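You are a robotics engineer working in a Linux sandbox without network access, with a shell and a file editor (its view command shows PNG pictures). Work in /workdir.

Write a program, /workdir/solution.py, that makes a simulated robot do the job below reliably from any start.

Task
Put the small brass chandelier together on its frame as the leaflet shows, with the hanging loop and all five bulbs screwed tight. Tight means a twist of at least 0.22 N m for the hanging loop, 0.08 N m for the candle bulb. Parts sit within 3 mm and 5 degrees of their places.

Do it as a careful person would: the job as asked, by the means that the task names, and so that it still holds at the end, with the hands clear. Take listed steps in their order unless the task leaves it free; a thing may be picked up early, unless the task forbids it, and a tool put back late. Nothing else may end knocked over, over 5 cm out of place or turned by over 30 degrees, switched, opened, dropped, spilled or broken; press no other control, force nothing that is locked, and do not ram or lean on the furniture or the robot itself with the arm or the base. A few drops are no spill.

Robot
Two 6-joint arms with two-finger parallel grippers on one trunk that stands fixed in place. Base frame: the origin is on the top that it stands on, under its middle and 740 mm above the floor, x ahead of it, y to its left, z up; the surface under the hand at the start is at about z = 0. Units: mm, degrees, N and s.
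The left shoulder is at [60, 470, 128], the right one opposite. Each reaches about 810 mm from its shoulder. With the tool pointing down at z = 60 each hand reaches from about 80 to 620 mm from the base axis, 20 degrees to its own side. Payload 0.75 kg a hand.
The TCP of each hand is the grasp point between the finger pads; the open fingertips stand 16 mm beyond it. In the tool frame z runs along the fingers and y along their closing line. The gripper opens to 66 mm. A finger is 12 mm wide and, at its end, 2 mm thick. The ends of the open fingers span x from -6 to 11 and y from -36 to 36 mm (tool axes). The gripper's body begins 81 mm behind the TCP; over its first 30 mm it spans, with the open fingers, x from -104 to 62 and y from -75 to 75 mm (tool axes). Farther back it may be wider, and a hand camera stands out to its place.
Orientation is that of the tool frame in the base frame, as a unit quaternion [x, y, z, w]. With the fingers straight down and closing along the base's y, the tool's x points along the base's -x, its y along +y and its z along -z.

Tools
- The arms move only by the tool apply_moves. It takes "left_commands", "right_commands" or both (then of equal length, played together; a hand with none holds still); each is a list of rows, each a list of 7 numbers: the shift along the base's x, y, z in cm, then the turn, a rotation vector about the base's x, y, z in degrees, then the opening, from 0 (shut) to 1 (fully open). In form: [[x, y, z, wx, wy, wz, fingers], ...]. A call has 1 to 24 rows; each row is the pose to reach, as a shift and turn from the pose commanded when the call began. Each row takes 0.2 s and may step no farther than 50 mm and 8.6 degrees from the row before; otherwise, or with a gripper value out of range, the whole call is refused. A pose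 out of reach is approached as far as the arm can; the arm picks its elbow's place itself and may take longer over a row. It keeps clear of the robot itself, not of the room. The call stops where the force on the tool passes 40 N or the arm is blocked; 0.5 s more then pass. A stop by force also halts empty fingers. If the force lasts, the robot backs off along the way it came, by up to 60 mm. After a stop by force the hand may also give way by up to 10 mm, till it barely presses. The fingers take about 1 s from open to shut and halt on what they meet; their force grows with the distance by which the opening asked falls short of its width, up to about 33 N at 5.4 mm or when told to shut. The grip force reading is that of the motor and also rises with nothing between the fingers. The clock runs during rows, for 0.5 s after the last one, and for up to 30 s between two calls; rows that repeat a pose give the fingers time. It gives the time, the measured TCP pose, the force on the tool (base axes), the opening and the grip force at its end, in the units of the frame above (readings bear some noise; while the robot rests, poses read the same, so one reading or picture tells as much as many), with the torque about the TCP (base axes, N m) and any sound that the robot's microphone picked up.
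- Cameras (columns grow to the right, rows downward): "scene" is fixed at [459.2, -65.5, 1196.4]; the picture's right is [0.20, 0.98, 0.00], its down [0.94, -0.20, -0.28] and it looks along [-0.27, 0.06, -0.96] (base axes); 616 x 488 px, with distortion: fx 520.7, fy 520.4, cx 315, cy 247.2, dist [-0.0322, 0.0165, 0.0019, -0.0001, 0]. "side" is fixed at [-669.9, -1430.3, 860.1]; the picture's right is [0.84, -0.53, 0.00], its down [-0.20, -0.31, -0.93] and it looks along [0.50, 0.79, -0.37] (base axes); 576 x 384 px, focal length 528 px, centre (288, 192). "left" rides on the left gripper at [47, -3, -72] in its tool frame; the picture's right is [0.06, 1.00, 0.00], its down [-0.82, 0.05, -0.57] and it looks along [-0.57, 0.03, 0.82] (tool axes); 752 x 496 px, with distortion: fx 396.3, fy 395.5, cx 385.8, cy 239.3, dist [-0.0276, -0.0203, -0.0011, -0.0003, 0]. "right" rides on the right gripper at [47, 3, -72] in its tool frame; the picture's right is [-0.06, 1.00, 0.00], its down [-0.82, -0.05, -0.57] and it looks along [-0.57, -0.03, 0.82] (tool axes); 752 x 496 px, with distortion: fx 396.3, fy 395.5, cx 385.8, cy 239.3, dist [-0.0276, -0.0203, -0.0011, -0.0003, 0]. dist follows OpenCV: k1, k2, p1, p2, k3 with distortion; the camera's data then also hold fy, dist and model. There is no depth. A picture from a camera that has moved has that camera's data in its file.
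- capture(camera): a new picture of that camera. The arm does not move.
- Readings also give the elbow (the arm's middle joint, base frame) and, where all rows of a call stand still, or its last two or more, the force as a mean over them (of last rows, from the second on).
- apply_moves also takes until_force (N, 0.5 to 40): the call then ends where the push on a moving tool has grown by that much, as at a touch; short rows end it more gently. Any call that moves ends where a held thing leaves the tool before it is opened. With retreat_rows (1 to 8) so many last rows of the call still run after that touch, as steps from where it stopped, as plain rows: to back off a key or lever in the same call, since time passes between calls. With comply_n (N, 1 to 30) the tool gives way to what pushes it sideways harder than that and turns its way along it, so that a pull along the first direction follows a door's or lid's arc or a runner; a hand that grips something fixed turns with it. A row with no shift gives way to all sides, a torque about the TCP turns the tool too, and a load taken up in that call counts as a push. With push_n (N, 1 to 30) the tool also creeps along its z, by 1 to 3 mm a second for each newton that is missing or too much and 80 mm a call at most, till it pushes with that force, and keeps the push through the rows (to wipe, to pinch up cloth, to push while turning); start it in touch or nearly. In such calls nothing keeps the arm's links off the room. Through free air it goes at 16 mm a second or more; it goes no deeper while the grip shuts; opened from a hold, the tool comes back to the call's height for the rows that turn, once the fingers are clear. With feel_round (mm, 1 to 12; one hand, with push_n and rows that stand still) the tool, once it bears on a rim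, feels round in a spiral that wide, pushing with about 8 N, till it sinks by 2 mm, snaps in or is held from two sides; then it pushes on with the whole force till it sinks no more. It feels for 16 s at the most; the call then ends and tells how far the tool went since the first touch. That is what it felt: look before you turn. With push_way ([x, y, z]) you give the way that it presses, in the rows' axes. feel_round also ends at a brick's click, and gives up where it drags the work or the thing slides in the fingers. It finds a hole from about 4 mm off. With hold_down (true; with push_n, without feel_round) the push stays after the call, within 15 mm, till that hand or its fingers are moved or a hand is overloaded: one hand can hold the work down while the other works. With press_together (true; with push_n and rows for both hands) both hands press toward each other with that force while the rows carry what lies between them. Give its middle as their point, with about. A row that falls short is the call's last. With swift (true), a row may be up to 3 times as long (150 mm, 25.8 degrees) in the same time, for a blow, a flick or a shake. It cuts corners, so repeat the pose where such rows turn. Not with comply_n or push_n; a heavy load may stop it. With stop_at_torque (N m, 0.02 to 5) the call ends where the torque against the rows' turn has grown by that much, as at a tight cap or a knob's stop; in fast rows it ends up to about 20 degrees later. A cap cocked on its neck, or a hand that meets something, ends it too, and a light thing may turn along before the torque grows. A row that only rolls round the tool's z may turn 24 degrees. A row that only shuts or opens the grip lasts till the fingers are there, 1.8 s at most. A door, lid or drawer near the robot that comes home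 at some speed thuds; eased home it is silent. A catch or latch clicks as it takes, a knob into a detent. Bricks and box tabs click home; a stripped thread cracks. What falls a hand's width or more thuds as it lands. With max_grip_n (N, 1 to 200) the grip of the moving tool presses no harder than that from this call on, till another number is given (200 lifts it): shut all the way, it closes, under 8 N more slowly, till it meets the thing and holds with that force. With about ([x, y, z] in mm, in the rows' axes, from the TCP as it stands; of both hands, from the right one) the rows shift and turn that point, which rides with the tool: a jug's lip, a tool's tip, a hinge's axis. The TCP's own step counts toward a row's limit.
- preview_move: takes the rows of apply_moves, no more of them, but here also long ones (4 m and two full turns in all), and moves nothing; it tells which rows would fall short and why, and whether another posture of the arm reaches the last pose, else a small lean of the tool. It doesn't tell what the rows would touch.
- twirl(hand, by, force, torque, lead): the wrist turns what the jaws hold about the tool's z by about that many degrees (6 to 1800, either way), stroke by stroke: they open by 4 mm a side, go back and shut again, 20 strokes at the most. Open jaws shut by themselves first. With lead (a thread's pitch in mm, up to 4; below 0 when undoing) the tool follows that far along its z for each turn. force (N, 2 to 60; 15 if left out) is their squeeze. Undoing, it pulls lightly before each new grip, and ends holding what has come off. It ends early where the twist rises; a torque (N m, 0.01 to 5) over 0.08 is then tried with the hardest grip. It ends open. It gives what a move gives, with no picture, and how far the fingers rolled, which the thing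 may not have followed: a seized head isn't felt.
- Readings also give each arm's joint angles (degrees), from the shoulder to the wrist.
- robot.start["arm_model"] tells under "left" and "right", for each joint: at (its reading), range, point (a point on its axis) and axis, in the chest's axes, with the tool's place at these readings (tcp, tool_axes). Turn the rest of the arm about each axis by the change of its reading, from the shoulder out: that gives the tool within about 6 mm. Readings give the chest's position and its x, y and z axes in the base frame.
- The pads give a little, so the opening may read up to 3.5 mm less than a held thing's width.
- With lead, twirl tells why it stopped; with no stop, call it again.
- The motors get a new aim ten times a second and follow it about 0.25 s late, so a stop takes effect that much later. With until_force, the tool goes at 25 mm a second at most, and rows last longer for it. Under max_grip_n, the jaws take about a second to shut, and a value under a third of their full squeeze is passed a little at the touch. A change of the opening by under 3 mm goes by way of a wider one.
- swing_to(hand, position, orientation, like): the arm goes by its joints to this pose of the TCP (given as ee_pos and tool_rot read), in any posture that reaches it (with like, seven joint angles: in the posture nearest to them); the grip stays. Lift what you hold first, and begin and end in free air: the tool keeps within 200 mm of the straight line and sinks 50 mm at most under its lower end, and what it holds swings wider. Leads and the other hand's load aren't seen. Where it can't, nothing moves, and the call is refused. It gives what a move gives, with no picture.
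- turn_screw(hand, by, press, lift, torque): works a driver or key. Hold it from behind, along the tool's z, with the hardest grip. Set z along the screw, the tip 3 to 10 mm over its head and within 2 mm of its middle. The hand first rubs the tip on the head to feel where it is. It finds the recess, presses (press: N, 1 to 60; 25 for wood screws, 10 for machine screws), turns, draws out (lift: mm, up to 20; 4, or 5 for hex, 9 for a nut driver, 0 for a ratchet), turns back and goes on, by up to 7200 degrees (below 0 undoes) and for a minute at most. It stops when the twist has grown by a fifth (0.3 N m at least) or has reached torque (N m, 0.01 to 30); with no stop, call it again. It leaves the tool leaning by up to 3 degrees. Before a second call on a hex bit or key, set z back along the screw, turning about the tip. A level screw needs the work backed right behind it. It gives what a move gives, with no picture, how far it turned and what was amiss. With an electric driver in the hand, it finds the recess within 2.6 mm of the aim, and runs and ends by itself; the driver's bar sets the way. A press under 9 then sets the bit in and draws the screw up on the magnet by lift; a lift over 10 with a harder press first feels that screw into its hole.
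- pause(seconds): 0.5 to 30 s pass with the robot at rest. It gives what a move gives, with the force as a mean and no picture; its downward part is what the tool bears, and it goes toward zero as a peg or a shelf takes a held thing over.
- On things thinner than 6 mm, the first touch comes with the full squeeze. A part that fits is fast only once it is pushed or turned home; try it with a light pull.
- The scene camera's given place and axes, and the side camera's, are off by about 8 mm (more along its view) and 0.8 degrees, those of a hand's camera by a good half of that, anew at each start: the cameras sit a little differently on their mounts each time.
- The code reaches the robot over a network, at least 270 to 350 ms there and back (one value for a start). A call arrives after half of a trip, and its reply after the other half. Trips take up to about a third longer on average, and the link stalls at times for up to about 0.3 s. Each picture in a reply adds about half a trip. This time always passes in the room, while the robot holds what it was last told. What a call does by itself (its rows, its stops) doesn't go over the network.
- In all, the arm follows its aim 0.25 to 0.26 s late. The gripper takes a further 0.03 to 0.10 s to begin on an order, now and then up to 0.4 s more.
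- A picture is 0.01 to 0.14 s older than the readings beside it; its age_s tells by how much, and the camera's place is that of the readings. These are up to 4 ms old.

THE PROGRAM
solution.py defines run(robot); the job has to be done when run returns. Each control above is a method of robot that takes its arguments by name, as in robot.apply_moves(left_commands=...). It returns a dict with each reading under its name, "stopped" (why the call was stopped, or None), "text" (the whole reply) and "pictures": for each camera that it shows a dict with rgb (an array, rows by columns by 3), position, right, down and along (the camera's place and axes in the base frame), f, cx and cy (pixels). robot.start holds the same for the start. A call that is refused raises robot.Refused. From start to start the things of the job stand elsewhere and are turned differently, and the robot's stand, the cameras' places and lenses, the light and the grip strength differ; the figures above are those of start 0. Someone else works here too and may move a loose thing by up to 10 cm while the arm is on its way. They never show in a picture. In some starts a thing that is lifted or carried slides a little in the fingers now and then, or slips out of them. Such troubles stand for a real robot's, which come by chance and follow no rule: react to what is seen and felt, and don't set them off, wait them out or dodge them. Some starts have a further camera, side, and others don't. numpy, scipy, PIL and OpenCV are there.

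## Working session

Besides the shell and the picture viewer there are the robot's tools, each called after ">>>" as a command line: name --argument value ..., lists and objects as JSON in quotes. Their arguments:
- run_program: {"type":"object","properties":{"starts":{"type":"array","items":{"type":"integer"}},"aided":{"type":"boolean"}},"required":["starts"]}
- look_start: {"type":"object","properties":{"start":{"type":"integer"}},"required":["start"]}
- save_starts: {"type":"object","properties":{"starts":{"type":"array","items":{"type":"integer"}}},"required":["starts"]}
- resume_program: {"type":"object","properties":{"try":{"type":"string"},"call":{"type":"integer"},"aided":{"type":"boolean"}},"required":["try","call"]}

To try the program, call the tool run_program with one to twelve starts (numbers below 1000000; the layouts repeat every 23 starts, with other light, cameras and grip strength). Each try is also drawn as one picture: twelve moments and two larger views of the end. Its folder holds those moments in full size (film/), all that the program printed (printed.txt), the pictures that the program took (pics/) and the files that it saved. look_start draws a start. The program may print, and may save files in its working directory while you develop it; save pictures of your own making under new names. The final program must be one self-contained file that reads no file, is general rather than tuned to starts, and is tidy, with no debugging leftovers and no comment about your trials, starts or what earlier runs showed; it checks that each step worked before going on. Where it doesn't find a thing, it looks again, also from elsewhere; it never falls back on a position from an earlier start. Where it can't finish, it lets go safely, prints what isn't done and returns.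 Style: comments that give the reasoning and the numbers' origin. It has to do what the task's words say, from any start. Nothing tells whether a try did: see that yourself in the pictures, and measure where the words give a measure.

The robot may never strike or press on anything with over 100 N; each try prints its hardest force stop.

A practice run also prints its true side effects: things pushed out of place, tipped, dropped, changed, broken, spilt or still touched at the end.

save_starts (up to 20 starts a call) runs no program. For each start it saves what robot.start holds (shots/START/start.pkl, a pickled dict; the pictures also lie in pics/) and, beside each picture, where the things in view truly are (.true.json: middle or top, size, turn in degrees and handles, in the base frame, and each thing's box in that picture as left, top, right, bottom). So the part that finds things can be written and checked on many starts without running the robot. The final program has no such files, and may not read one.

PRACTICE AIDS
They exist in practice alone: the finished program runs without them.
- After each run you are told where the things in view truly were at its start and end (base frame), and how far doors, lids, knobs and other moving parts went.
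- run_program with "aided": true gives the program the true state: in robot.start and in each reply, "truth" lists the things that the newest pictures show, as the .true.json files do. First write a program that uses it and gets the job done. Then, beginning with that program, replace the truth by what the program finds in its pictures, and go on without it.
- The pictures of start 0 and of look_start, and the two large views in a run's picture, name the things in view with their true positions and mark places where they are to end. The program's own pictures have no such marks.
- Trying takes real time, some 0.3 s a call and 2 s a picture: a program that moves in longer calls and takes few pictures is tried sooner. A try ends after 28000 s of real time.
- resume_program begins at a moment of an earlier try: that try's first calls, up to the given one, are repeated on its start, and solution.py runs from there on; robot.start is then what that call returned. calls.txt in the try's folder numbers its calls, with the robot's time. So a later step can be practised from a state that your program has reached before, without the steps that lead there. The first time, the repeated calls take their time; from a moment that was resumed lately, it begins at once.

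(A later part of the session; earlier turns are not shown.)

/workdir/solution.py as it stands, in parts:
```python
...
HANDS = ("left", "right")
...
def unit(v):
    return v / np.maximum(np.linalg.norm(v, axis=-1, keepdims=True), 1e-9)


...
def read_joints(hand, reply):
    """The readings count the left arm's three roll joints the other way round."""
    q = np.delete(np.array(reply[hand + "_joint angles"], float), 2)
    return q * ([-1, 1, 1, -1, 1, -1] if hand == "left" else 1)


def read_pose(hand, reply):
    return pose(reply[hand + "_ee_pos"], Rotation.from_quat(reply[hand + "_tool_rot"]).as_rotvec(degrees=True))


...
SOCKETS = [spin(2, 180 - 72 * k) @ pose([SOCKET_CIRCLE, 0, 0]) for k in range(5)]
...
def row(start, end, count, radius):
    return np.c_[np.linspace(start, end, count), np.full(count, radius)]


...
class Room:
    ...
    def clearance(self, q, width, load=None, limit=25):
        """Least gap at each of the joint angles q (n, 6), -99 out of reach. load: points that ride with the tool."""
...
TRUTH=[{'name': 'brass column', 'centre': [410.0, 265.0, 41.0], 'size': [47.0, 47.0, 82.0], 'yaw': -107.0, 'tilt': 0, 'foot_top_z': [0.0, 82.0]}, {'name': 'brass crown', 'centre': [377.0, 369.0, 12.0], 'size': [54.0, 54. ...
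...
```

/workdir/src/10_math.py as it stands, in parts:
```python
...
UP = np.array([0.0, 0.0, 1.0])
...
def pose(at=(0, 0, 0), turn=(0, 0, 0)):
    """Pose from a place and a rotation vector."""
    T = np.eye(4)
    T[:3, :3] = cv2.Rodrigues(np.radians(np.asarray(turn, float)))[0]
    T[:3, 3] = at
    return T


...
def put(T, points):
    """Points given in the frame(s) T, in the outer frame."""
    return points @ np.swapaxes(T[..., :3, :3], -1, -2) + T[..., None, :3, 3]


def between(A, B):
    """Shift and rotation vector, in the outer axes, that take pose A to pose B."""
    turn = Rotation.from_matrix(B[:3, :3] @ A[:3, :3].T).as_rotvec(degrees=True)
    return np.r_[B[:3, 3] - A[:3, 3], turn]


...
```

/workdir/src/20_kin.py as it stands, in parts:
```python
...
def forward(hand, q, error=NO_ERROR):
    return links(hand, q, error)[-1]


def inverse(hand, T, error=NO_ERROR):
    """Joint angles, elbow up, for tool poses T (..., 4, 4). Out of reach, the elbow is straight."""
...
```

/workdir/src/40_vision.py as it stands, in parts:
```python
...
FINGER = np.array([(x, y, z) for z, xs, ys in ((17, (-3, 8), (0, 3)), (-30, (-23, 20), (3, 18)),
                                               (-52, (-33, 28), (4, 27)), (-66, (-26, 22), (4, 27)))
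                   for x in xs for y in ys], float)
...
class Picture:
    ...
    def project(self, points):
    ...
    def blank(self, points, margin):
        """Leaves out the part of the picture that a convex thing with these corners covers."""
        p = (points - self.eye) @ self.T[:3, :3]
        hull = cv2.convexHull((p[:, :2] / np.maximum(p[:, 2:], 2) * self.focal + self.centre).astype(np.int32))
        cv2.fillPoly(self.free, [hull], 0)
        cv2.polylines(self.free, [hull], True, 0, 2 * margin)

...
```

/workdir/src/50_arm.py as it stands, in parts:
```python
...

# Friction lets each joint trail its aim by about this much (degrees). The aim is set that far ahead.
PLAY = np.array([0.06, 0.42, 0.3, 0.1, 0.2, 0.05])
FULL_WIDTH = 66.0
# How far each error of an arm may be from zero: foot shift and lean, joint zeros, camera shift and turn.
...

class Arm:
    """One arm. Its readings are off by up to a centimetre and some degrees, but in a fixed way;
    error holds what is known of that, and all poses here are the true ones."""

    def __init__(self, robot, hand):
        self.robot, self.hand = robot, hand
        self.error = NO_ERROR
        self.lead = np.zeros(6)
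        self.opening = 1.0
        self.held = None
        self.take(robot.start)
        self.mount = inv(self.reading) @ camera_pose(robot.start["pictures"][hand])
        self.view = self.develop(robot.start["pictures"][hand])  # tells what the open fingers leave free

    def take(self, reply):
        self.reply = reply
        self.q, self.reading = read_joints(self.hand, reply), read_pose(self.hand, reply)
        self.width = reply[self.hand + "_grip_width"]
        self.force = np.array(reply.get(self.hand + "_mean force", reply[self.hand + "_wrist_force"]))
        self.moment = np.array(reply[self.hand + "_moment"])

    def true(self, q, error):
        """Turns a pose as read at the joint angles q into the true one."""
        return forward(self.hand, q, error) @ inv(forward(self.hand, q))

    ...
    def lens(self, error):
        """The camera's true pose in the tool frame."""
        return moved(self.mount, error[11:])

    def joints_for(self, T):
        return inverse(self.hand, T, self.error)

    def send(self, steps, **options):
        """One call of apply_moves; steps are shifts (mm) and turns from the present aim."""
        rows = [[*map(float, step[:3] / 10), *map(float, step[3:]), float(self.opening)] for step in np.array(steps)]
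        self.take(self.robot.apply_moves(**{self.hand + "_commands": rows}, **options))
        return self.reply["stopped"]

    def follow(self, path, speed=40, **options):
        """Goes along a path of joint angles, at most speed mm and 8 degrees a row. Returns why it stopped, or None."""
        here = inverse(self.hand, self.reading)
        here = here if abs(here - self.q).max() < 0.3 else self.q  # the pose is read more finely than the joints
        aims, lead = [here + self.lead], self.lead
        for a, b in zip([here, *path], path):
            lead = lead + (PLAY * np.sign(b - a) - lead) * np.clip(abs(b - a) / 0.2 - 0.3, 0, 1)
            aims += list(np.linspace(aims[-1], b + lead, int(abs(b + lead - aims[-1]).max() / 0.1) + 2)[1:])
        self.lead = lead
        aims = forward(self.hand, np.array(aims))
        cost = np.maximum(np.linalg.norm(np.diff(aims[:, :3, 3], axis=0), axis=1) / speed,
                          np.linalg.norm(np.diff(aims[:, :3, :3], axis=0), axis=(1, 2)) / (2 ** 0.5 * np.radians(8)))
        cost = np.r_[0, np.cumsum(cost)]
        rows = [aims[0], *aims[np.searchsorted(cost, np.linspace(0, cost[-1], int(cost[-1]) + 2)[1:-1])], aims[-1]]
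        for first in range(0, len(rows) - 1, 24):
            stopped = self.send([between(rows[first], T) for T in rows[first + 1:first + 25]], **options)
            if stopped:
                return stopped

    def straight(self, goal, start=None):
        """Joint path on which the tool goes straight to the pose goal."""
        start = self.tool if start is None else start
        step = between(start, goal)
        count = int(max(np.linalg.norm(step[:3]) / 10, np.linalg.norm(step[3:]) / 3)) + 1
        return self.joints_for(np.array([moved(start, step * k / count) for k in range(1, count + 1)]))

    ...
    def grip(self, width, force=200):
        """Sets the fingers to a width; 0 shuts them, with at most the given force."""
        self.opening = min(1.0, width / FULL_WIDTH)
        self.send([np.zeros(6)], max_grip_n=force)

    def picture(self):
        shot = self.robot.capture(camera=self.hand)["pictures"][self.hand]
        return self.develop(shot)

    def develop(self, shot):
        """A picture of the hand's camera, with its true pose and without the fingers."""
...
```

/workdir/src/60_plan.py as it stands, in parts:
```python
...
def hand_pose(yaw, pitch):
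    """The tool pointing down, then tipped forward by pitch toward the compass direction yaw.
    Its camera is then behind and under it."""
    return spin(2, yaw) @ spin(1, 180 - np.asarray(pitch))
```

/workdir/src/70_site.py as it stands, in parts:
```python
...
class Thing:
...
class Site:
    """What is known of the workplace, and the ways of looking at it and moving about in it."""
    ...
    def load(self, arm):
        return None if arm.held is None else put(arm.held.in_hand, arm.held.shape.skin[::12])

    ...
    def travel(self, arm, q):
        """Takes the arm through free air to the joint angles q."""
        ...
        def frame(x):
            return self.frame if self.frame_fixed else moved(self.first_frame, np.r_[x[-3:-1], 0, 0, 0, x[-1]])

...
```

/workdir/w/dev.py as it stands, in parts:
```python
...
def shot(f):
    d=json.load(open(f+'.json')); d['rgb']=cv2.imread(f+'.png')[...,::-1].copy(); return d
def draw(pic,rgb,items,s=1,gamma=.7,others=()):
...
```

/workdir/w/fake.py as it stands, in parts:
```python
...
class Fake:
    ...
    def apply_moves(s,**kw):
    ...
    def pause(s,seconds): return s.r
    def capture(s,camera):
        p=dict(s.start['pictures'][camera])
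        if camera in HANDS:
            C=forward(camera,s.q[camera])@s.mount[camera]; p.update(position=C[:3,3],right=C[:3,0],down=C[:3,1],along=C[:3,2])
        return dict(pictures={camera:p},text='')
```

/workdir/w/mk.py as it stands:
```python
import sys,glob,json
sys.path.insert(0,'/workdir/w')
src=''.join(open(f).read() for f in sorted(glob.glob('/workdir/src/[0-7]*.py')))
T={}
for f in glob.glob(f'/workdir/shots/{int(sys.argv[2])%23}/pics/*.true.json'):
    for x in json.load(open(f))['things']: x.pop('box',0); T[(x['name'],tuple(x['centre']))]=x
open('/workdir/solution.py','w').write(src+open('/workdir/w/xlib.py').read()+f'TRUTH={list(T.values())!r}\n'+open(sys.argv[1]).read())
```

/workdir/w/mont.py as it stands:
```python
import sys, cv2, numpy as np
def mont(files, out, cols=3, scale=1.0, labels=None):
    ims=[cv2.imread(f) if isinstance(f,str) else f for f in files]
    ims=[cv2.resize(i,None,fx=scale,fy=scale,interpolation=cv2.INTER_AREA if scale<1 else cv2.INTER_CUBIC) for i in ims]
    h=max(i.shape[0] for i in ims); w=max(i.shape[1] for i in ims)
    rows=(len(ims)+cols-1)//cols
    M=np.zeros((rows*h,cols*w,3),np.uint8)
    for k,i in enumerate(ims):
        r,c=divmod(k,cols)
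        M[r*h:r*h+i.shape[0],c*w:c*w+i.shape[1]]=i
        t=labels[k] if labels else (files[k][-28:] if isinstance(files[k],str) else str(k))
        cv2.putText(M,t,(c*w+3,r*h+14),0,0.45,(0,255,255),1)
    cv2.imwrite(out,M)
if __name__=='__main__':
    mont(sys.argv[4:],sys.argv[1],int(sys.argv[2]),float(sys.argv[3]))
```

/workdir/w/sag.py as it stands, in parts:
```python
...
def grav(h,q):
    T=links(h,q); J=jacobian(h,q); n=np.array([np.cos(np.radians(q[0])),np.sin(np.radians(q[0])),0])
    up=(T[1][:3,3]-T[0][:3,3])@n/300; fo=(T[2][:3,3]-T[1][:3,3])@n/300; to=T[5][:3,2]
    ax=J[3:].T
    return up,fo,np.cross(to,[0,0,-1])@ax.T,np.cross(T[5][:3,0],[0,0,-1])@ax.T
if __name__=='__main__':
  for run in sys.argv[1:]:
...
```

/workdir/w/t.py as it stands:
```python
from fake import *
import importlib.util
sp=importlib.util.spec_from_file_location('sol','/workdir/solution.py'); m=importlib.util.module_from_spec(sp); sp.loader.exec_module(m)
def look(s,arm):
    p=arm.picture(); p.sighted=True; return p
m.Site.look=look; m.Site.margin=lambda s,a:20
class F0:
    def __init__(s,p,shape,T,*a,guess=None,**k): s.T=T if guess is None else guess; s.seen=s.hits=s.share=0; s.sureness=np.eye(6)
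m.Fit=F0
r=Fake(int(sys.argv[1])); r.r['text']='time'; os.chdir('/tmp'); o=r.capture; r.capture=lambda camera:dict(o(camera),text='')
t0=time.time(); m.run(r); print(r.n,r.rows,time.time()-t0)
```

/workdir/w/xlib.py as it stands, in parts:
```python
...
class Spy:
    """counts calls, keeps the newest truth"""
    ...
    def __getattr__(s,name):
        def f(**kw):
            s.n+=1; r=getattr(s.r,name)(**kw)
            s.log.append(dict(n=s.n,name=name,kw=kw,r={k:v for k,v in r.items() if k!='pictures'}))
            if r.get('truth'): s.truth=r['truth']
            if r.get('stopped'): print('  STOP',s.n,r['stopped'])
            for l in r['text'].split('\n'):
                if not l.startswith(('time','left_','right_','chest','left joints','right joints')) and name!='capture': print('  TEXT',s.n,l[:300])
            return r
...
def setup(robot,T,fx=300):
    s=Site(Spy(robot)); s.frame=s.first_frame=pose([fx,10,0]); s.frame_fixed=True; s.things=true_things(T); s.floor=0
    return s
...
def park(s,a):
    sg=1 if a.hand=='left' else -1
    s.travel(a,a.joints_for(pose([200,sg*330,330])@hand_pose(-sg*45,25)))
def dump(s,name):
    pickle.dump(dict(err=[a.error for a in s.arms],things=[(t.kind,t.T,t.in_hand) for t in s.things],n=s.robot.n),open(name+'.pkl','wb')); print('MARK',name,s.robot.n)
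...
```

```bash
cd /workdir; cat > w/x4.py <<'E'
def xrun(robot):
    s=setup(robot,TRUTH); s.floor=110; rng=np.random.default_rng(1)
    for a in s.arms: park(s,a)
    a=s.left; REC=[]
    for T in (pose([300,60,270])@hand_pose(-62,45),pose([420,97,220])@hand_pose(-46,10)):
        s.travel(a,a.joints_for(T)); a.take(s.robot.pause(seconds=1)); q0=inverse('left',a.reading); aim=q0.copy()
        def go(new,tag,n=1,hold=0):
            nonlocal aim
            A=forward('left',aim); a.send([between(A,forward('left',u)) for u in ([*np.linspace(aim,new,n+1)[1:]]+[new]*hold if new.ndim==1 else new)]); aim=new if new.ndim==1 else new[-1]
            REC.append((tag,aim-q0,inverse('left',a.reading)-q0,a.force,a.moment))
        for sg in (1,-1,1):
            for k in range(14): go(aim+sg*np.array([.06,.16,-.12,.08,.08,.08])*(1 if sg<0 or k<9 else 0.001),'ramp')
        for k in range(30): go(q0+rng.normal(size=6)*[.3,.7,.6,.4,.4,.4],'rand')
        for k in range(16):
            c=q0+rng.normal(size=6)*[.3,.7,.6,.4,.4,.4]; amp=np.array([.15,.5,.4,.2,.2,.25])*[1,1,-1,1,1,1]
            go(np.array([c+amp*f for f in (2,2,-1.7,-1.7,1.4,1.4,-1.1,-1.1,.8,.8,-.5,-.5,0)]),'dith')
        for k in range(16):
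            c=q0+rng.normal(size=6)*[.3,.7,.6,.4,.4,.4]; amp=np.array([.15,.5,.4,.2,.2,.25])*[1,1,-1,1,1,1]
            go(np.array([c+amp*f for f in (3,3,2.5,2,1.5,1,.5,0)]),'side')
    pickle.dump(REC,open('rec.pkl','wb'))
E
python3 w/mk.py w/x4.py 14; python3 w/t.py 14
```

```text
212 844 0.934807300567627
```

>>> run_program --starts '[14]'

```text
start 14: the program ran to its end; ended at 368 s after 214 calls; force stops 0; side effects: none; picture: runs/013_start14/film.png
truly, at the start (base frame, mm): brass column middle [410.0, 265.0, 41.0], turned -107.0 degrees; brass crown middle [377.0, 369.0, 12.0], turned -84.0 degrees; candle sleeve middle [89.0, 329.0, 29.0], turned -114.0 degrees; candle sleeve middle [58.0, 274.0, 29.0], turned -95.0 degrees; candle sleeve middle [210.0, 189.0, 29.0], turned -130.0 degrees; candle sleeve middle [233.0, 350.0, 29.0], turned -104.0 degrees; candle sleeve middle [271.0, 223.0, 29.0], turned -122.0 degrees; hanging loop middle [311.0, 449.0, 27.0], turned -124.0 degrees; candle bulb middle [295.0, -214.0, 52.0], turned -117.0 degrees; candle bulb middle [265.0, -273.0, 52.0], turned -117.0 degrees; candle bulb middle [235.0, -332.0, 52.0], turned -117.0 degrees; candle bulb middle [339.0, -273.0, 52.0], turned -117.0 degrees; candle bulb middle [309.0, -332.0, 52.0], turned -117.0 degrees; bulb holder middle [295.0, -288.0, 11.0], turned -117.0 degrees; leaflet middle [547.0, -206.0, 133.0], turned -87.0 degrees
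truly, at the end (base frame, mm): brass column middle [410.0, 265.0, 41.0], turned -107.0 degrees; brass crown middle [377.0, 369.0, 12.0], turned -84.0 degrees; candle sleeve middle [89.0, 329.0, 29.0], turned -114.0 degrees; candle sleeve middle [58.0, 274.0, 29.0], turned -95.0 degrees; candle sleeve middle [210.0, 189.0, 29.0], turned -130.0 degrees; candle sleeve middle [233.0, 350.0, 29.0], turned -104.0 degrees; candle sleeve middle [271.0, 223.0, 29.0], turned -122.0 degrees; hanging loop middle [311.0, 449.0, 27.0], turned -124.0 degrees; candle bulb middle [295.0, -214.0, 52.0], turned -117.0 degrees; candle bulb middle [265.0, -273.0, 52.0], turned -117.0 degrees; candle bulb middle [235.0, -332.0, 52.0], turned -117.0 degrees; candle bulb middle [339.0, -273.0, 52.0], turned -117.0 degrees; candle bulb middle [309.0, -332.0, 52.0], turned -117.0 degrees; bulb holder middle [295.0, -288.0, 11.0], turned -117.0 degrees; leaflet middle [547.0, -206.0, 133.0], turned -87.0 degrees
```

```bash
cd /workdir; cat > w/rec.py <<'E'
import pickle,numpy as np,cv2
R=pickle.load(open('runs/013_start14/rec.pkl','rb')); np.set_printoptions(precision=2,suppress=True,linewidth=200)
n=len(R)//2; im=np.full((2*300,6*260,3),255,np.uint8)
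for p in range(2):
    D=R[p*n:(p+1)*n]; A=np.array([d[1] for d in D]); Q=np.array([d[2] for d in D]); tag=np.array([d[0] for d in D])
    for j in range(6):
        f=lambda a,q:(int(j*260+130+a*70),int(p*300+150-q*70))
        cv2.line(im,f(-1.8,-1.8),f(1.8,1.8),(200,200,200))
        for i in range(1,n):
            if tag[i]=='ramp': cv2.line(im,f(A[i-1,j],Q[i-1,j]),f(A[i,j],Q[i,j]),(0,0,0)); cv2.circle(im,f(A[i,j],Q[i,j]),2,(0,0,0),-1)
            else: cv2.circle(im,f(A[i,j],Q[i,j]),2,dict(rand=(0,0,255),dith=(255,0,0),side=(0,160,0))[tag[i]],-1)
    for t in('rand','dith','side'): e=(Q-A)[tag==t]; print(p,t,e.mean(0),e.std(0))
cv2.imwrite('w/a.png',im)
E
python3 w/rec.py
```

```text
0 rand [ 0.38  0.46 -0.29 -0.51 -0.14  0.72] [0.15 0.41 0.35 0.31 0.27 0.3 ]
0 dith [ 0.34  0.56 -0.29 -0.59 -0.17  0.72] [0.09 0.1  0.16 0.29 0.14 0.32]
0 side [ 0.47  1.33 -0.87 -0.38  0.13  0.84] [0.1  0.09 0.15 0.28 0.13 0.32]
1 rand [-0.08  0.99 -0.91  0.09  0.75 -0.  ] [0.19 0.52 0.34 0.19 0.34 0.18]
1 dith [-0.08  1.1  -1.03  0.05  0.91 -0.04] [0.06 0.18 0.17 0.07 0.13 0.13]
1 side [ 0.09  1.9  -1.63  0.24  1.14  0.14] [0.1  0.25 0.19 0.1  0.12 0.21]
```

View /workdir/w/a.png

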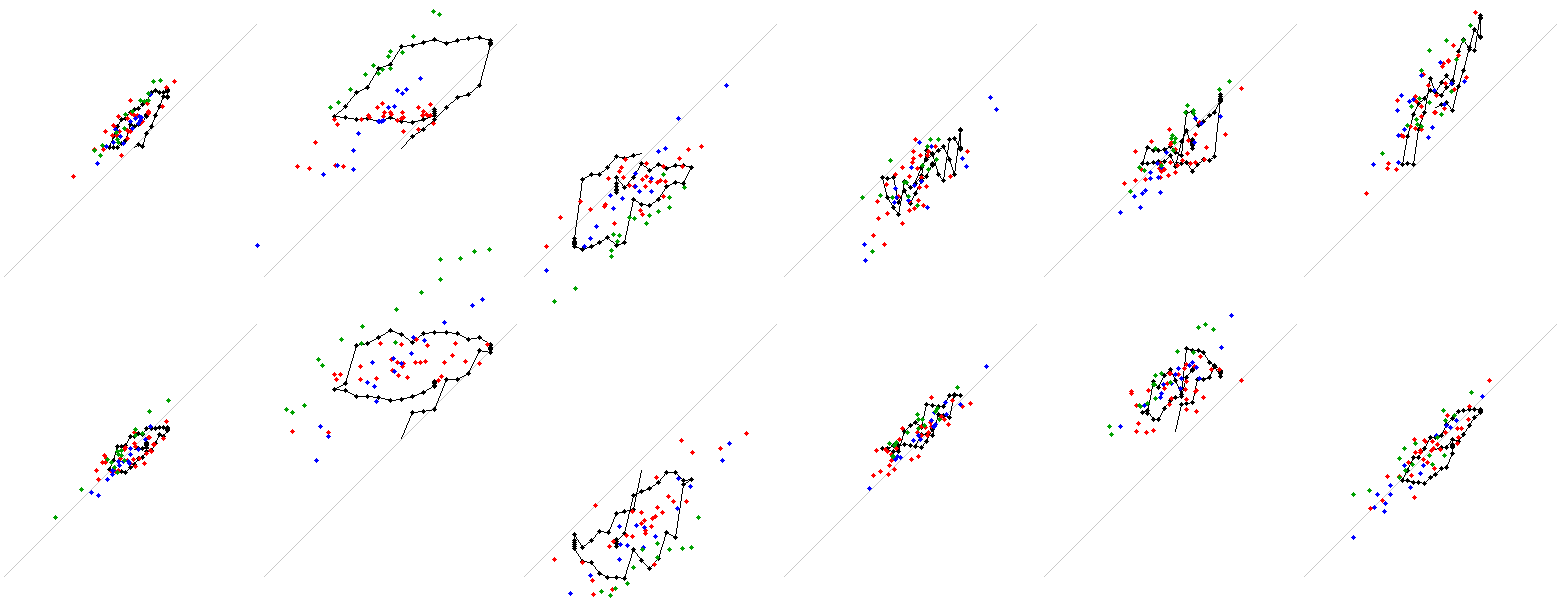

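```bash
cd /workdir; export OMP_NUM_THREADS=1; python3 - <<'E'
import re
p='src/50_arm.py'; s=open(p).read()
s=s.replace('''# Friction lets each joint trail its aim by about this much (degrees). The aim is set that far ahead.
PLAY = np.array([0.06, 0.42, 0.3, 0.1, 0.2, 0.05])
''','''# Friction lets each joint trail its aim by about this much (degrees). The aim is set that far ahead.
PLAY = np.array([0.11, 0.55, 0.42, 0.11, 0.16, 0.12])
''')
s=s.replace('''

class Arm:''','''

def hold_up(q):
    """The aim at which the soft joints rest at q under the arm's weight (fitted to aims and readings)."""
    upper, fore, roll, bend = np.radians([q[..., 1] + 11, q[..., 1] + q[..., 2], q[..., 3], q[..., 4]])
    sin, cos, none = np.sin, np.cos, 0 * upper
    return q - np.stack([none, 0.75 * sin(upper) + 0.5 * sin(fore), 0.5 * sin(fore), -0.55 * sin(fore) * sin(roll) * sin(bend),
                         0.3 * (sin(fore) * cos(roll) * cos(bend) + cos(fore) * sin(bend)), none], -1)


class Arm:''')
s=s.replace('''        self.lead = np.zeros(6)
        self.opening = 1.0
        self.held = None
        self.take(robot.start)
''','''        self.opening = 1.0
        self.held = None
        self.take(robot.start)
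        self.aim = hold_up(self.q)
''')
s=s.replace('''        self.q, self.reading = read_joints(self.hand, reply), read_pose(self.hand, reply)
''','''        self.reading = read_pose(self.hand, reply)
        # The pose is read more finely than the joints, but tells them only away from a straight elbow or wrist.
        coarse, fine = read_joints(self.hand, reply), inverse(self.hand, self.reading)
        self.q = fine if abs(fine - coarse).max() < 0.5 else coarse
''')
a=s.index('    def send('); b=s.index('    def straight(')
s=s[:a]+'''    def send(self, aims, **options):
        """Takes the joints' aim through these values, one a row. Returns why it stopped, or None."""
        for first in range(0, len(aims), 24):
            start, self.aim = forward(self.hand, self.aim), aims[first:first + 24][-1]
            steps = [between(start, T) for T in forward(self.hand, np.array(aims[first:first + 24]))]
            rows = [[*map(float, step[:3] / 10), *map(float, step[3:]), float(self.opening)] for step in steps]
            self.take(self.robot.apply_moves(**{self.hand + "_commands": rows}, **options))
            if self.reply["stopped"] or "out of reach" in self.reply["text"]:
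                self.aim = hold_up(self.q)
                return self.reply["stopped"] or "out of reach"

    def glide(self, aims, speed=40, **options):
        """Takes the aim along a chain of values, at most speed mm and 8 degrees a row."""
        chain = [self.aim]
        for aim in aims:
            chain += list(np.linspace(chain[-1], aim, int(abs(aim - chain[-1]).max() / 0.1) + 2)[1:])
        T = forward(self.hand, np.array(chain))
        cost = np.maximum(np.linalg.norm(np.diff(T[:, :3, 3], axis=0), axis=1) / speed,
                          np.linalg.norm(np.diff(T[:, :3, :3], axis=0), axis=(1, 2)) / (2 ** 0.5 * np.radians(8)))
        cost = np.r_[0, np.cumsum(cost)]
        rows = np.searchsorted(cost, np.linspace(0, cost[-1], int(cost[-1]) + 2)[1:-1])
        return self.send([chain[k] for k in rows] + [chain[-1]] * 2, **options)

    def follow(self, path, speed=40, **options):
        """Goes along a path of joint angles through free air."""
        # A free joint rests within its play of the aim; any more is an error of the reckoned aim.
        lead = np.clip(self.aim - hold_up(self.q), -PLAY, PLAY)
        self.aim, aims = hold_up(self.q) + lead, []
        for a, b in zip([self.q, *path], path):
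            lead = lead + (PLAY * np.sign(b - a) - lead) * np.clip(abs(b - a) / 0.2 - 0.3, 0, 1)
            aims.append(hold_up(b) + lead)
        return self.glide(aims, speed, **options)

'''+s[b:]
s=s.replace("self.send([np.zeros(6)], max_grip_n=force)","self.send([self.aim], max_grip_n=force)")
open(p,'w').write(s)
p='src/70_site.py'; s=open(p).read()
s=s.replace('''            if stopped:
                raise''','''            if stopped and stopped != "out of reach":
                raise''')
open(p,'w').write(s)
E
cat > /tmp/t.py <<'E'
import sys; sys.path.insert(0,'/workdir/w')
from sag import *
for q in np.random.default_rng(0).uniform(20,80,(3,6)):
    up,fo,to,tx=grav('left',q); print(hold_up(q)-q, -.75*up-.5*fo,-.5*fo,-.55*to[3],-.3*to[4])
E
python3 /tmp/t.py
cat >> w/xlib.py <<'E'
def resume(robot,fx=300):
    sp=Spy(robot); P={h:robot.capture(camera=h)['pictures'][h] for h in HANDS}; sp.start=dict(robot.pause(seconds=.5),pictures=P)
    s=Site(sp); s.frame=s.first_frame=pose([fx,10,0]); s.frame_fixed=True; s.floor=0; sp.n=STATE['n']+3
    for k,T,H in STATE['things']: t=Thing(k,np.array(T)); t.in_hand=None if H is None else np.array(H); s.things.append(t)
    for i,a in enumerate(s.arms):
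        a.error=np.array(STATE['err'][i]); a.view=a.develop(P[a.hand])
        if 'aim' in STATE:
            a.aim=np.array(STATE['aim'][i]); a.opening=STATE['opening'][i]; a.held=None if STATE['held'][i] is None else s.things[STATE['held'][i]]
    s.margin=lambda a:20
    s.sight_frame=lambda p:True
    return s
def dump(s,name):
    pickle.dump(dict(err=[a.error.tolist() for a in s.arms],things=[(t.kind,t.T.tolist(),None if t.in_hand is None else t.in_hand.tolist()) for t in s.things],n=s.robot.n,
      aim=[a.aim.tolist() for a in s.arms],opening=[a.opening for a in s.arms],held=[s.things.index(a.held) if a.held else None for a in s.arms]),open(name+'.pkl','wb')); print('MARK',name,s.robot.n)
def keep(s,a,tag,p=None):
    p=p or a.picture(); KEPT.append(dict(tag=tag,hand=a.hand,t=a.reply['time'],n=s.robot.n,T=p.T,tool=a.tool,width=a.width)); pickle.dump(KEPT,open('kept.pkl','wb')); return p
KEPT=[]
E
cat > w/mk.py <<'E'
import sys,glob,json,pickle,numpy as np
sys.path.insert(0,'/workdir/w')
src=''.join(open(f).read() for f in sorted(glob.glob('/workdir/src/[0-8]*.py')))
T={}
for f in glob.glob(f'/workdir/shots/{int(sys.argv[2])%23}/pics/*.true.json'):
    for x in json.load(open(f))['things']: x.pop('box',0); T[(x['name'],tuple(x['centre']))]=x
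S=json.loads(json.dumps(pickle.load(open(sys.argv[3],'rb')),default=lambda a:a.tolist())) if len(sys.argv)>3 else None
open('/workdir/solution.py','w').write(src+open('/workdir/w/xlib.py').read()+f'TRUTH={list(T.values())!r}\nSTATE={S!r}\n'+open(sys.argv[1]).read())
if S: print('resume at',S['n'])
E
cat > w/x5.py <<'E'
def views(s,a,c,tag,n,dist,pitches=(-25,0,25,50,65)):
    room=s.room(a); done=0; lens=a.lens(a.error)
    for k in range(400):
        H=hand_pose(s.rng.uniform(-180,180),pitches[done%len(pitches)]+s.rng.normal()*(2+k/20)); C=H@lens; way=unit(C[:3,2]-.15*C[:3,1]); G=pose(c-(dist+k/8)*way-C[:3,3])@H
        q=a.joints_for(G)
        if room.clearance(q[None],66)[0]>15 and G[0,3]<560:
            s.travel(a,q); a.take(s.robot.pause(seconds=.5)); keep(s,a,tag); done+=1
            if done==n: return
def xrun(robot):
    s=resume(robot); L,R=s.arms; get=lambda k:[t for t in s.things if t.kind==k]
    for k,a,i in (('column',L,0),('crown',L,0),('loop',L,0),('sleeve',L,3),('bulb',R,3)):
        t=get(k)[i]; print(k,t.T[:3,3]); views(s,a,t.T[:3,3]+t.shape.middle,k,6,115,(-35,-20,0,20,35,45))
    views(s,L,np.array([300,10,190.]),'stem',3,110,(-20,20,50))
    park(s,L)
    views(s,R,(s.frame@SOCKETS[4])[:3,3]+[0,0,135],'socket',3,110,(-30,0,45))
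E
python3 w/mk.py w/x5.py 14 runs/012_start14/calib.pkl; python3 w/t.py 14
```

```text
[ 0.   -0.98 -0.43  0.16 -0.23  0.  ] -0.9898566837988086 -0.4269826562180661 0.15686388456727027 -0.23204167934635184
[ 0.   -1.17 -0.45  0.45  0.1   0.  ] -1.1864186365866174 -0.44790517390525036 0.4463637555351883 0.10125413203891513
[ 0.   -0.91 -0.5   0.26 -0.1   0.  ] -0.9176961909286687 -0.4986536963697384 0.2647610731455497 -0.1014233112059239
resume at 33
column [410. 265.   0.]
crown [377. 369.   0.]
loop [311. 449.   0.]
sleeve [233. 350.   0.]
bulb [ 339. -273.    8.]
44 542 5.643244743347168
```

>>> resume_program --try "012_start14" --call 33

```text
start 14: the program ran to its end; ended at 343 s after 121 calls; force stops 0; side effects: none; picture: runs/014_start14/film.png
truly, at the start (base frame, mm): brass column middle [410.0, 265.0, 41.0], turned -107.0 degrees; brass crown middle [377.0, 369.0, 12.0], turned -84.0 degrees; candle sleeve middle [89.0, 329.0, 29.0], turned -114.0 degrees; candle sleeve middle [58.0, 274.0, 29.0], turned -95.0 degrees; candle sleeve middle [210.0, 189.0, 29.0], turned -130.0 degrees; candle sleeve middle [233.0, 350.0, 29.0], turned -104.0 degrees; candle sleeve middle [271.0, 223.0, 29.0], turned -122.0 degrees; hanging loop middle [311.0, 449.0, 27.0], turned -124.0 degrees; candle bulb middle [295.0, -214.0, 52.0], turned -117.0 degrees; candle bulb middle [265.0, -273.0, 52.0], turned -117.0 degrees; candle bulb middle [235.0, -332.0, 52.0], turned -117.0 degrees; candle bulb middle [339.0, -273.0, 52.0], turned -117.0 degrees; candle bulb middle [309.0, -332.0, 52.0], turned -117.0 degrees; bulb holder middle [295.0, -288.0, 11.0], turned -117.0 degrees; leaflet middle [547.0, -206.0, 133.0], turned -87.0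 degrees
truly, at the end (base frame, mm): brass column middle [410.0, 265.0, 41.0], turned -107.0 degrees; brass crown middle [419.0, 324.0, 12.0], turned -87.0 degrees; candle sleeve middle [89.0, 329.0, 29.0], turned -114.0 degrees; candle sleeve middle [58.0, 274.0, 29.0], turned -95.0 degrees; candle sleeve middle [210.0, 189.0, 29.0], turned -130.0 degrees; candle sleeve middle [233.0, 350.0, 29.0], turned -104.0 degrees; candle sleeve middle [271.0, 223.0, 29.0], turned -122.0 degrees; hanging loop middle [311.0, 449.0, 27.0], turned -124.0 degrees; candle bulb middle [295.0, -214.0, 52.0], turned -117.0 degrees; candle bulb middle [265.0, -273.0, 52.0], turned -117.0 degrees; candle bulb middle [235.0, -332.0, 52.0], turned -117.0 degrees; candle bulb middle [339.0, -273.0, 52.0], turned -117.0 degrees; candle bulb middle [309.0, -332.0, 52.0], turned -117.0 degrees; bulb holder middle [295.0, -288.0, 11.0], turned -117.0 degrees; leaflet middle [547.0, -206.0, 133.0], turned -87.0 degrees
column [410. 265.   0.]
  TEXT 37 stops so far: 1
  TEXT 38 stops so far: 1
  TEXT 40 stops so far: 1
  TEXT 41 stops so far: 1
  TEXT 42 stops so far: 1
  TEXT 44 stops so far: 1
  TEXT 45 stops so far: 1
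  TEXT 47 stops so far: 1
  TEXT 48 stops so far: 1
  TEXT 50 stops so far: 1
  TEXT 51 stops so far: 1
  TEXT 53 stops so far: 1
  TEXT 54 stops so far: 1
crown [377. 369.   0.]
  TEXT 56 stops so far: 1
  TEXT 57 stops so far: 1
  TEXT 59 stops so far: 1
  TEXT 60 stops so far: 1
  TEXT 61 stops so far: 1
  TEXT 63 stops so far: 1
  TEXT 64 stops so far: 1
  TEXT 66 stops so far: 1
  TEXT 67 stops so far: 1
  TEXT 68 stops so far: 1
  TEXT 70 stops so far: 1
  TEXT 71 stops so far: 1
  TEXT 73 stops so far: 1
  TEXT 74 stops so far: 1
loop [311. 449.   0.]
  TEXT 76 stops so far: 1
  TEXT 77 stops so far: 1
  TEXT 79 stops so far: 1
  TEXT 80 stops so far: 1
  TEXT 82 stops so far: 1
  TEXT 83 stops so far: 1
  TEXT 85 stops so far: 1
  TEXT 86 stops so far: 1
  TEXT 87 stops so far: 1
  TEXT 89 stops so far: 1
  TEXT 90 stops so far: 1
  TEXT 91 stops so far: 1
  TEXT 93 stops so far: 1
  TEXT 94 stops so far: 1
  TEXT 95 stops so far: 1
sleeve [233. 350.   0.]
  TEXT 97 stops so far: 1
  TEXT 98 stops so far: 1
  TEXT 100 stops so far: 1
  TEXT 101 stops so far: 1
  TEXT 103 stops so far: 1
  TEXT 104 stops so far: 1
  TEXT 106 stops so far: 1
  TEXT 107 stops so far: 1
  TEXT 108 stops so far: 1
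  TEXT 110 stops so far: 1
  TEXT 111 stops so far: 1
  TEXT 113 stops so far: 1
  TEXT 114 stops so far: 1
bulb [ 339. -273.    8.]
  TEXT 116 stops so far: 1
  TEXT 117 stops so far: 1
  TEXT 119 stops so far: 1
  TEXT 120 stops so far: 1
  TEXT 122 stops so far: 1
  TEXT 123 stops so far: 1
  TEXT 125 stops so far: 1
  TEXT 126 stops so far: 1
  TEXT 128 stops so far: 1
  TEXT 129 stops so far: 1
  TEXT 130 stops so far: 1
  TEXT 132 stops so far: 1
  TEXT 133 stops so far: 1
  TEXT 135 stops so far: 1
  TEXT 136 stops so far: 1
  TEXT 138 stops so far: 1
  TEXT 139 stops so far: 1
  TEXT 141 stops so far: 1
  TEXT 142 stops so far: 1
  TEXT 144 stops so far: 1
  TEXT 145 stops so far: 1
  TEXT 146 stops so far: 1
  TEXT 147 stops so far: 1
  TEXT 149 stops so far: 1
  TEXT 150 stops so far: 1
  TEXT 152 stops so far: 1
  TEXT 153 stops so far: 1
```

```bash
cd /workdir; export OMP_NUM_THREADS=1; sed -i "s/'left joints','right joints')/'left joints','right joints','stops so far')/" w/xlib.py; cat > w/kept.py <<'E'
from dev import *
def kept(run):
    K=pickle.load(open(f'runs/{run}/kept.pkl','rb')); out=[]
    for k in K:
        fs=sorted(glob.glob(f'runs/{run}/pics/*_{k["hand"]}*.png'),key=lambda f:abs(int(os.path.basename(f).split('_')[0])-k['t']-.6))
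        d=shot(fs[0][:-4]); p=Picture(d); p.T=k['T']; p.rgb=d['rgb']; p.tag=k['tag']; p.tool=k['tool']; p.file=fs[0]
        for side in(-1,1): p.blank(put(k['tool'],(FINGER+[0,k['width']/2,0])*[1,side,1]),4)
        out.append(p)
    return out
def crop(p,c,half,s,items=(),up=True):
    im=draw(p,p.rgb,items,s); u=(p.project(np.array([c],float))[0]+.5)*s; v=(p.project(np.array([c+UP]))[0]+.5)*s-u
    a=np.degrees(np.arctan2(v[0],-v[1])) if up else 0; M=cv2.getRotationMatrix2D(tuple(map(float,u)),a,1); M[:,2]+=np.array(half)*s-u
    return cv2.warpAffine(im,M,(int(2*half[0]*s),int(2*half[1]*s)))
if __name__=='__main__':
    P=kept('014_start14'); C=dict(column=[410,265,40],crown=[419,324,11],loop=[311,449,27],sleeve=[233,350,28],bulb=[339,-273,52],stem=[300,10,190],socket=[254,-131,135])
    mont([crop(p,np.array(C[p.tag],float),(130,150),1) for p in P],'w/a.png',6,1,[p.file[-14:] for p in P])
E
python3 w/kept.py
```

```text
(no output)
```

View /workdir/w/a.png

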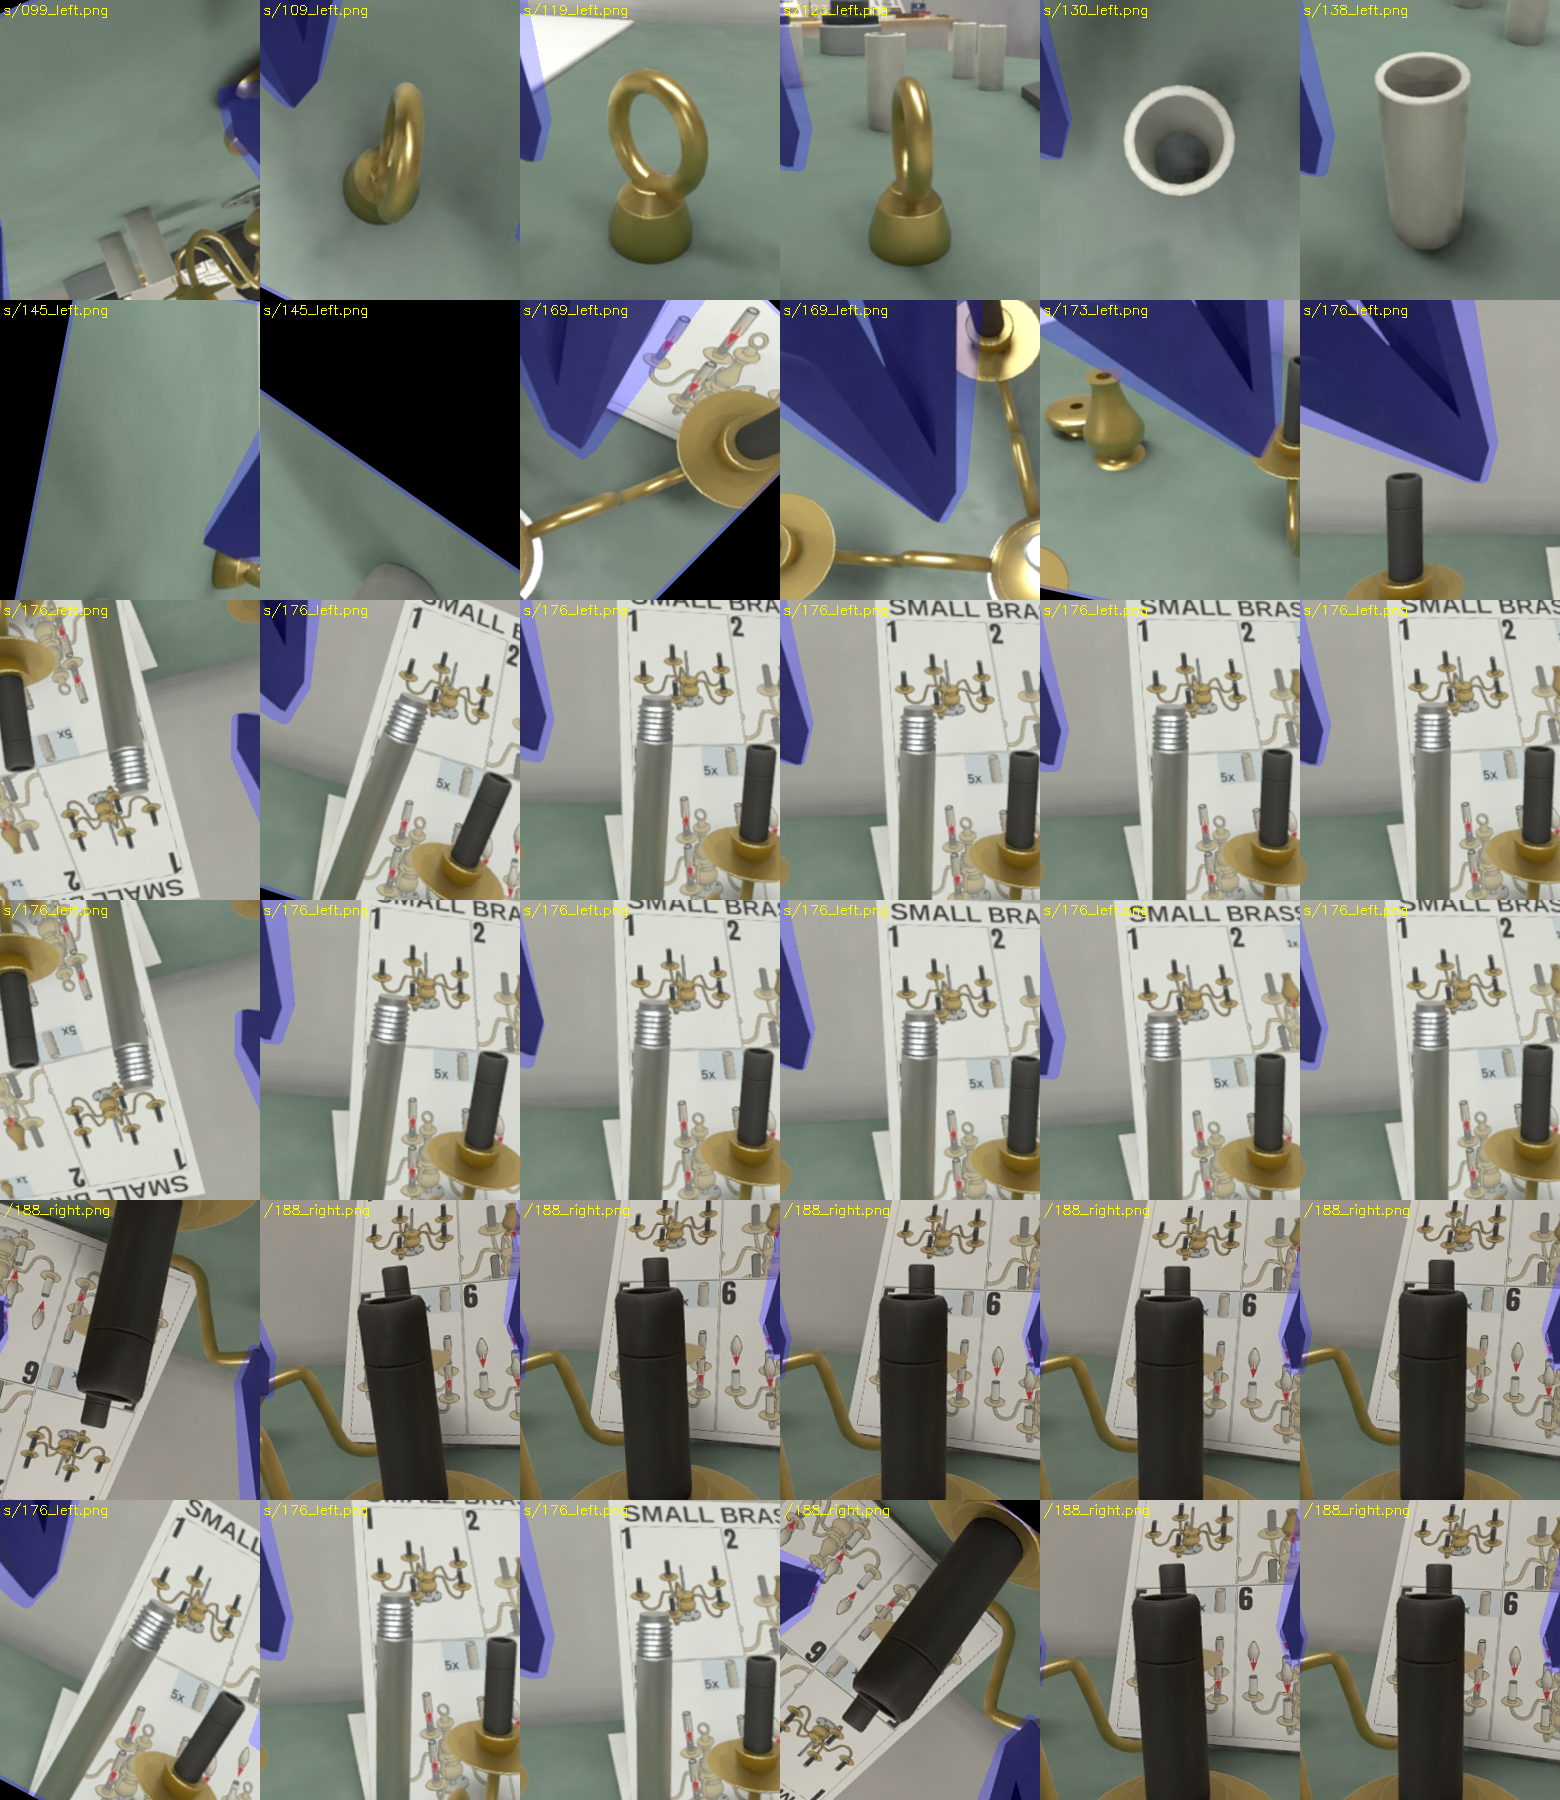

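```bash
cd /workdir; export OMP_NUM_THREADS=1; ls runs/014_start14/pics/*.png | xargs -n1 basename | tr '\n' ' '; python3 - <<'E'
import re
p='w/kept.py'; s=open(p).read()
s=s.replace("""        fs=sorted(glob.glob(f'runs/{run}/pics/*_{k["hand"]}*.png'),key=lambda f:abs(int(os.path.basename(f).split('_')[0])-k['t']-.6))
""","""        fs=sorted(glob.glob(f'runs/{run}/pics/*_{k["hand"]}*.png'),key=lambda f:(lambda d:np.linalg.norm(d['position']-k['given'][:3,3])+100*np.linalg.norm(d['along']-k['given'][:3,2]) if 'given' in k else np.linalg.norm(d['position']-k['T'][:3,3])+100*np.linalg.norm(d['along']-k['T'][:3,2]))(json.load(open(f[:-4]+'.json'))))
""")
open(p,'w').write(s)
p='w/xlib.py'; s=open(p).read(); s=s.replace("T=p.T,tool=a.tool","T=p.T,given=p.given,tool=a.tool"); open(p,'w').write(s)
E
python3 w/kept.py
```

```text
048_left.png 049_right.png 054_left.png 059_left.png 063_left.png 067_left.png 071_left.png 074_left.png 078_left.png 083_left.png 087_left.png 092_left.png 095_left.png 099_left.png 102_left.png 106_left.png 109_left.png 114_left.png 119_left.png 123_left.png 127_left.png 130_left.png 134_left.png 138_left.png 142_left.png 145_left.png 148_right.png 152_right.png 155_right.png 158_right.png 163_right.png 166_right.png 169_left.png 173_left.png 176_left.png 182_right.png 185_right.png 188_right.png 
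```

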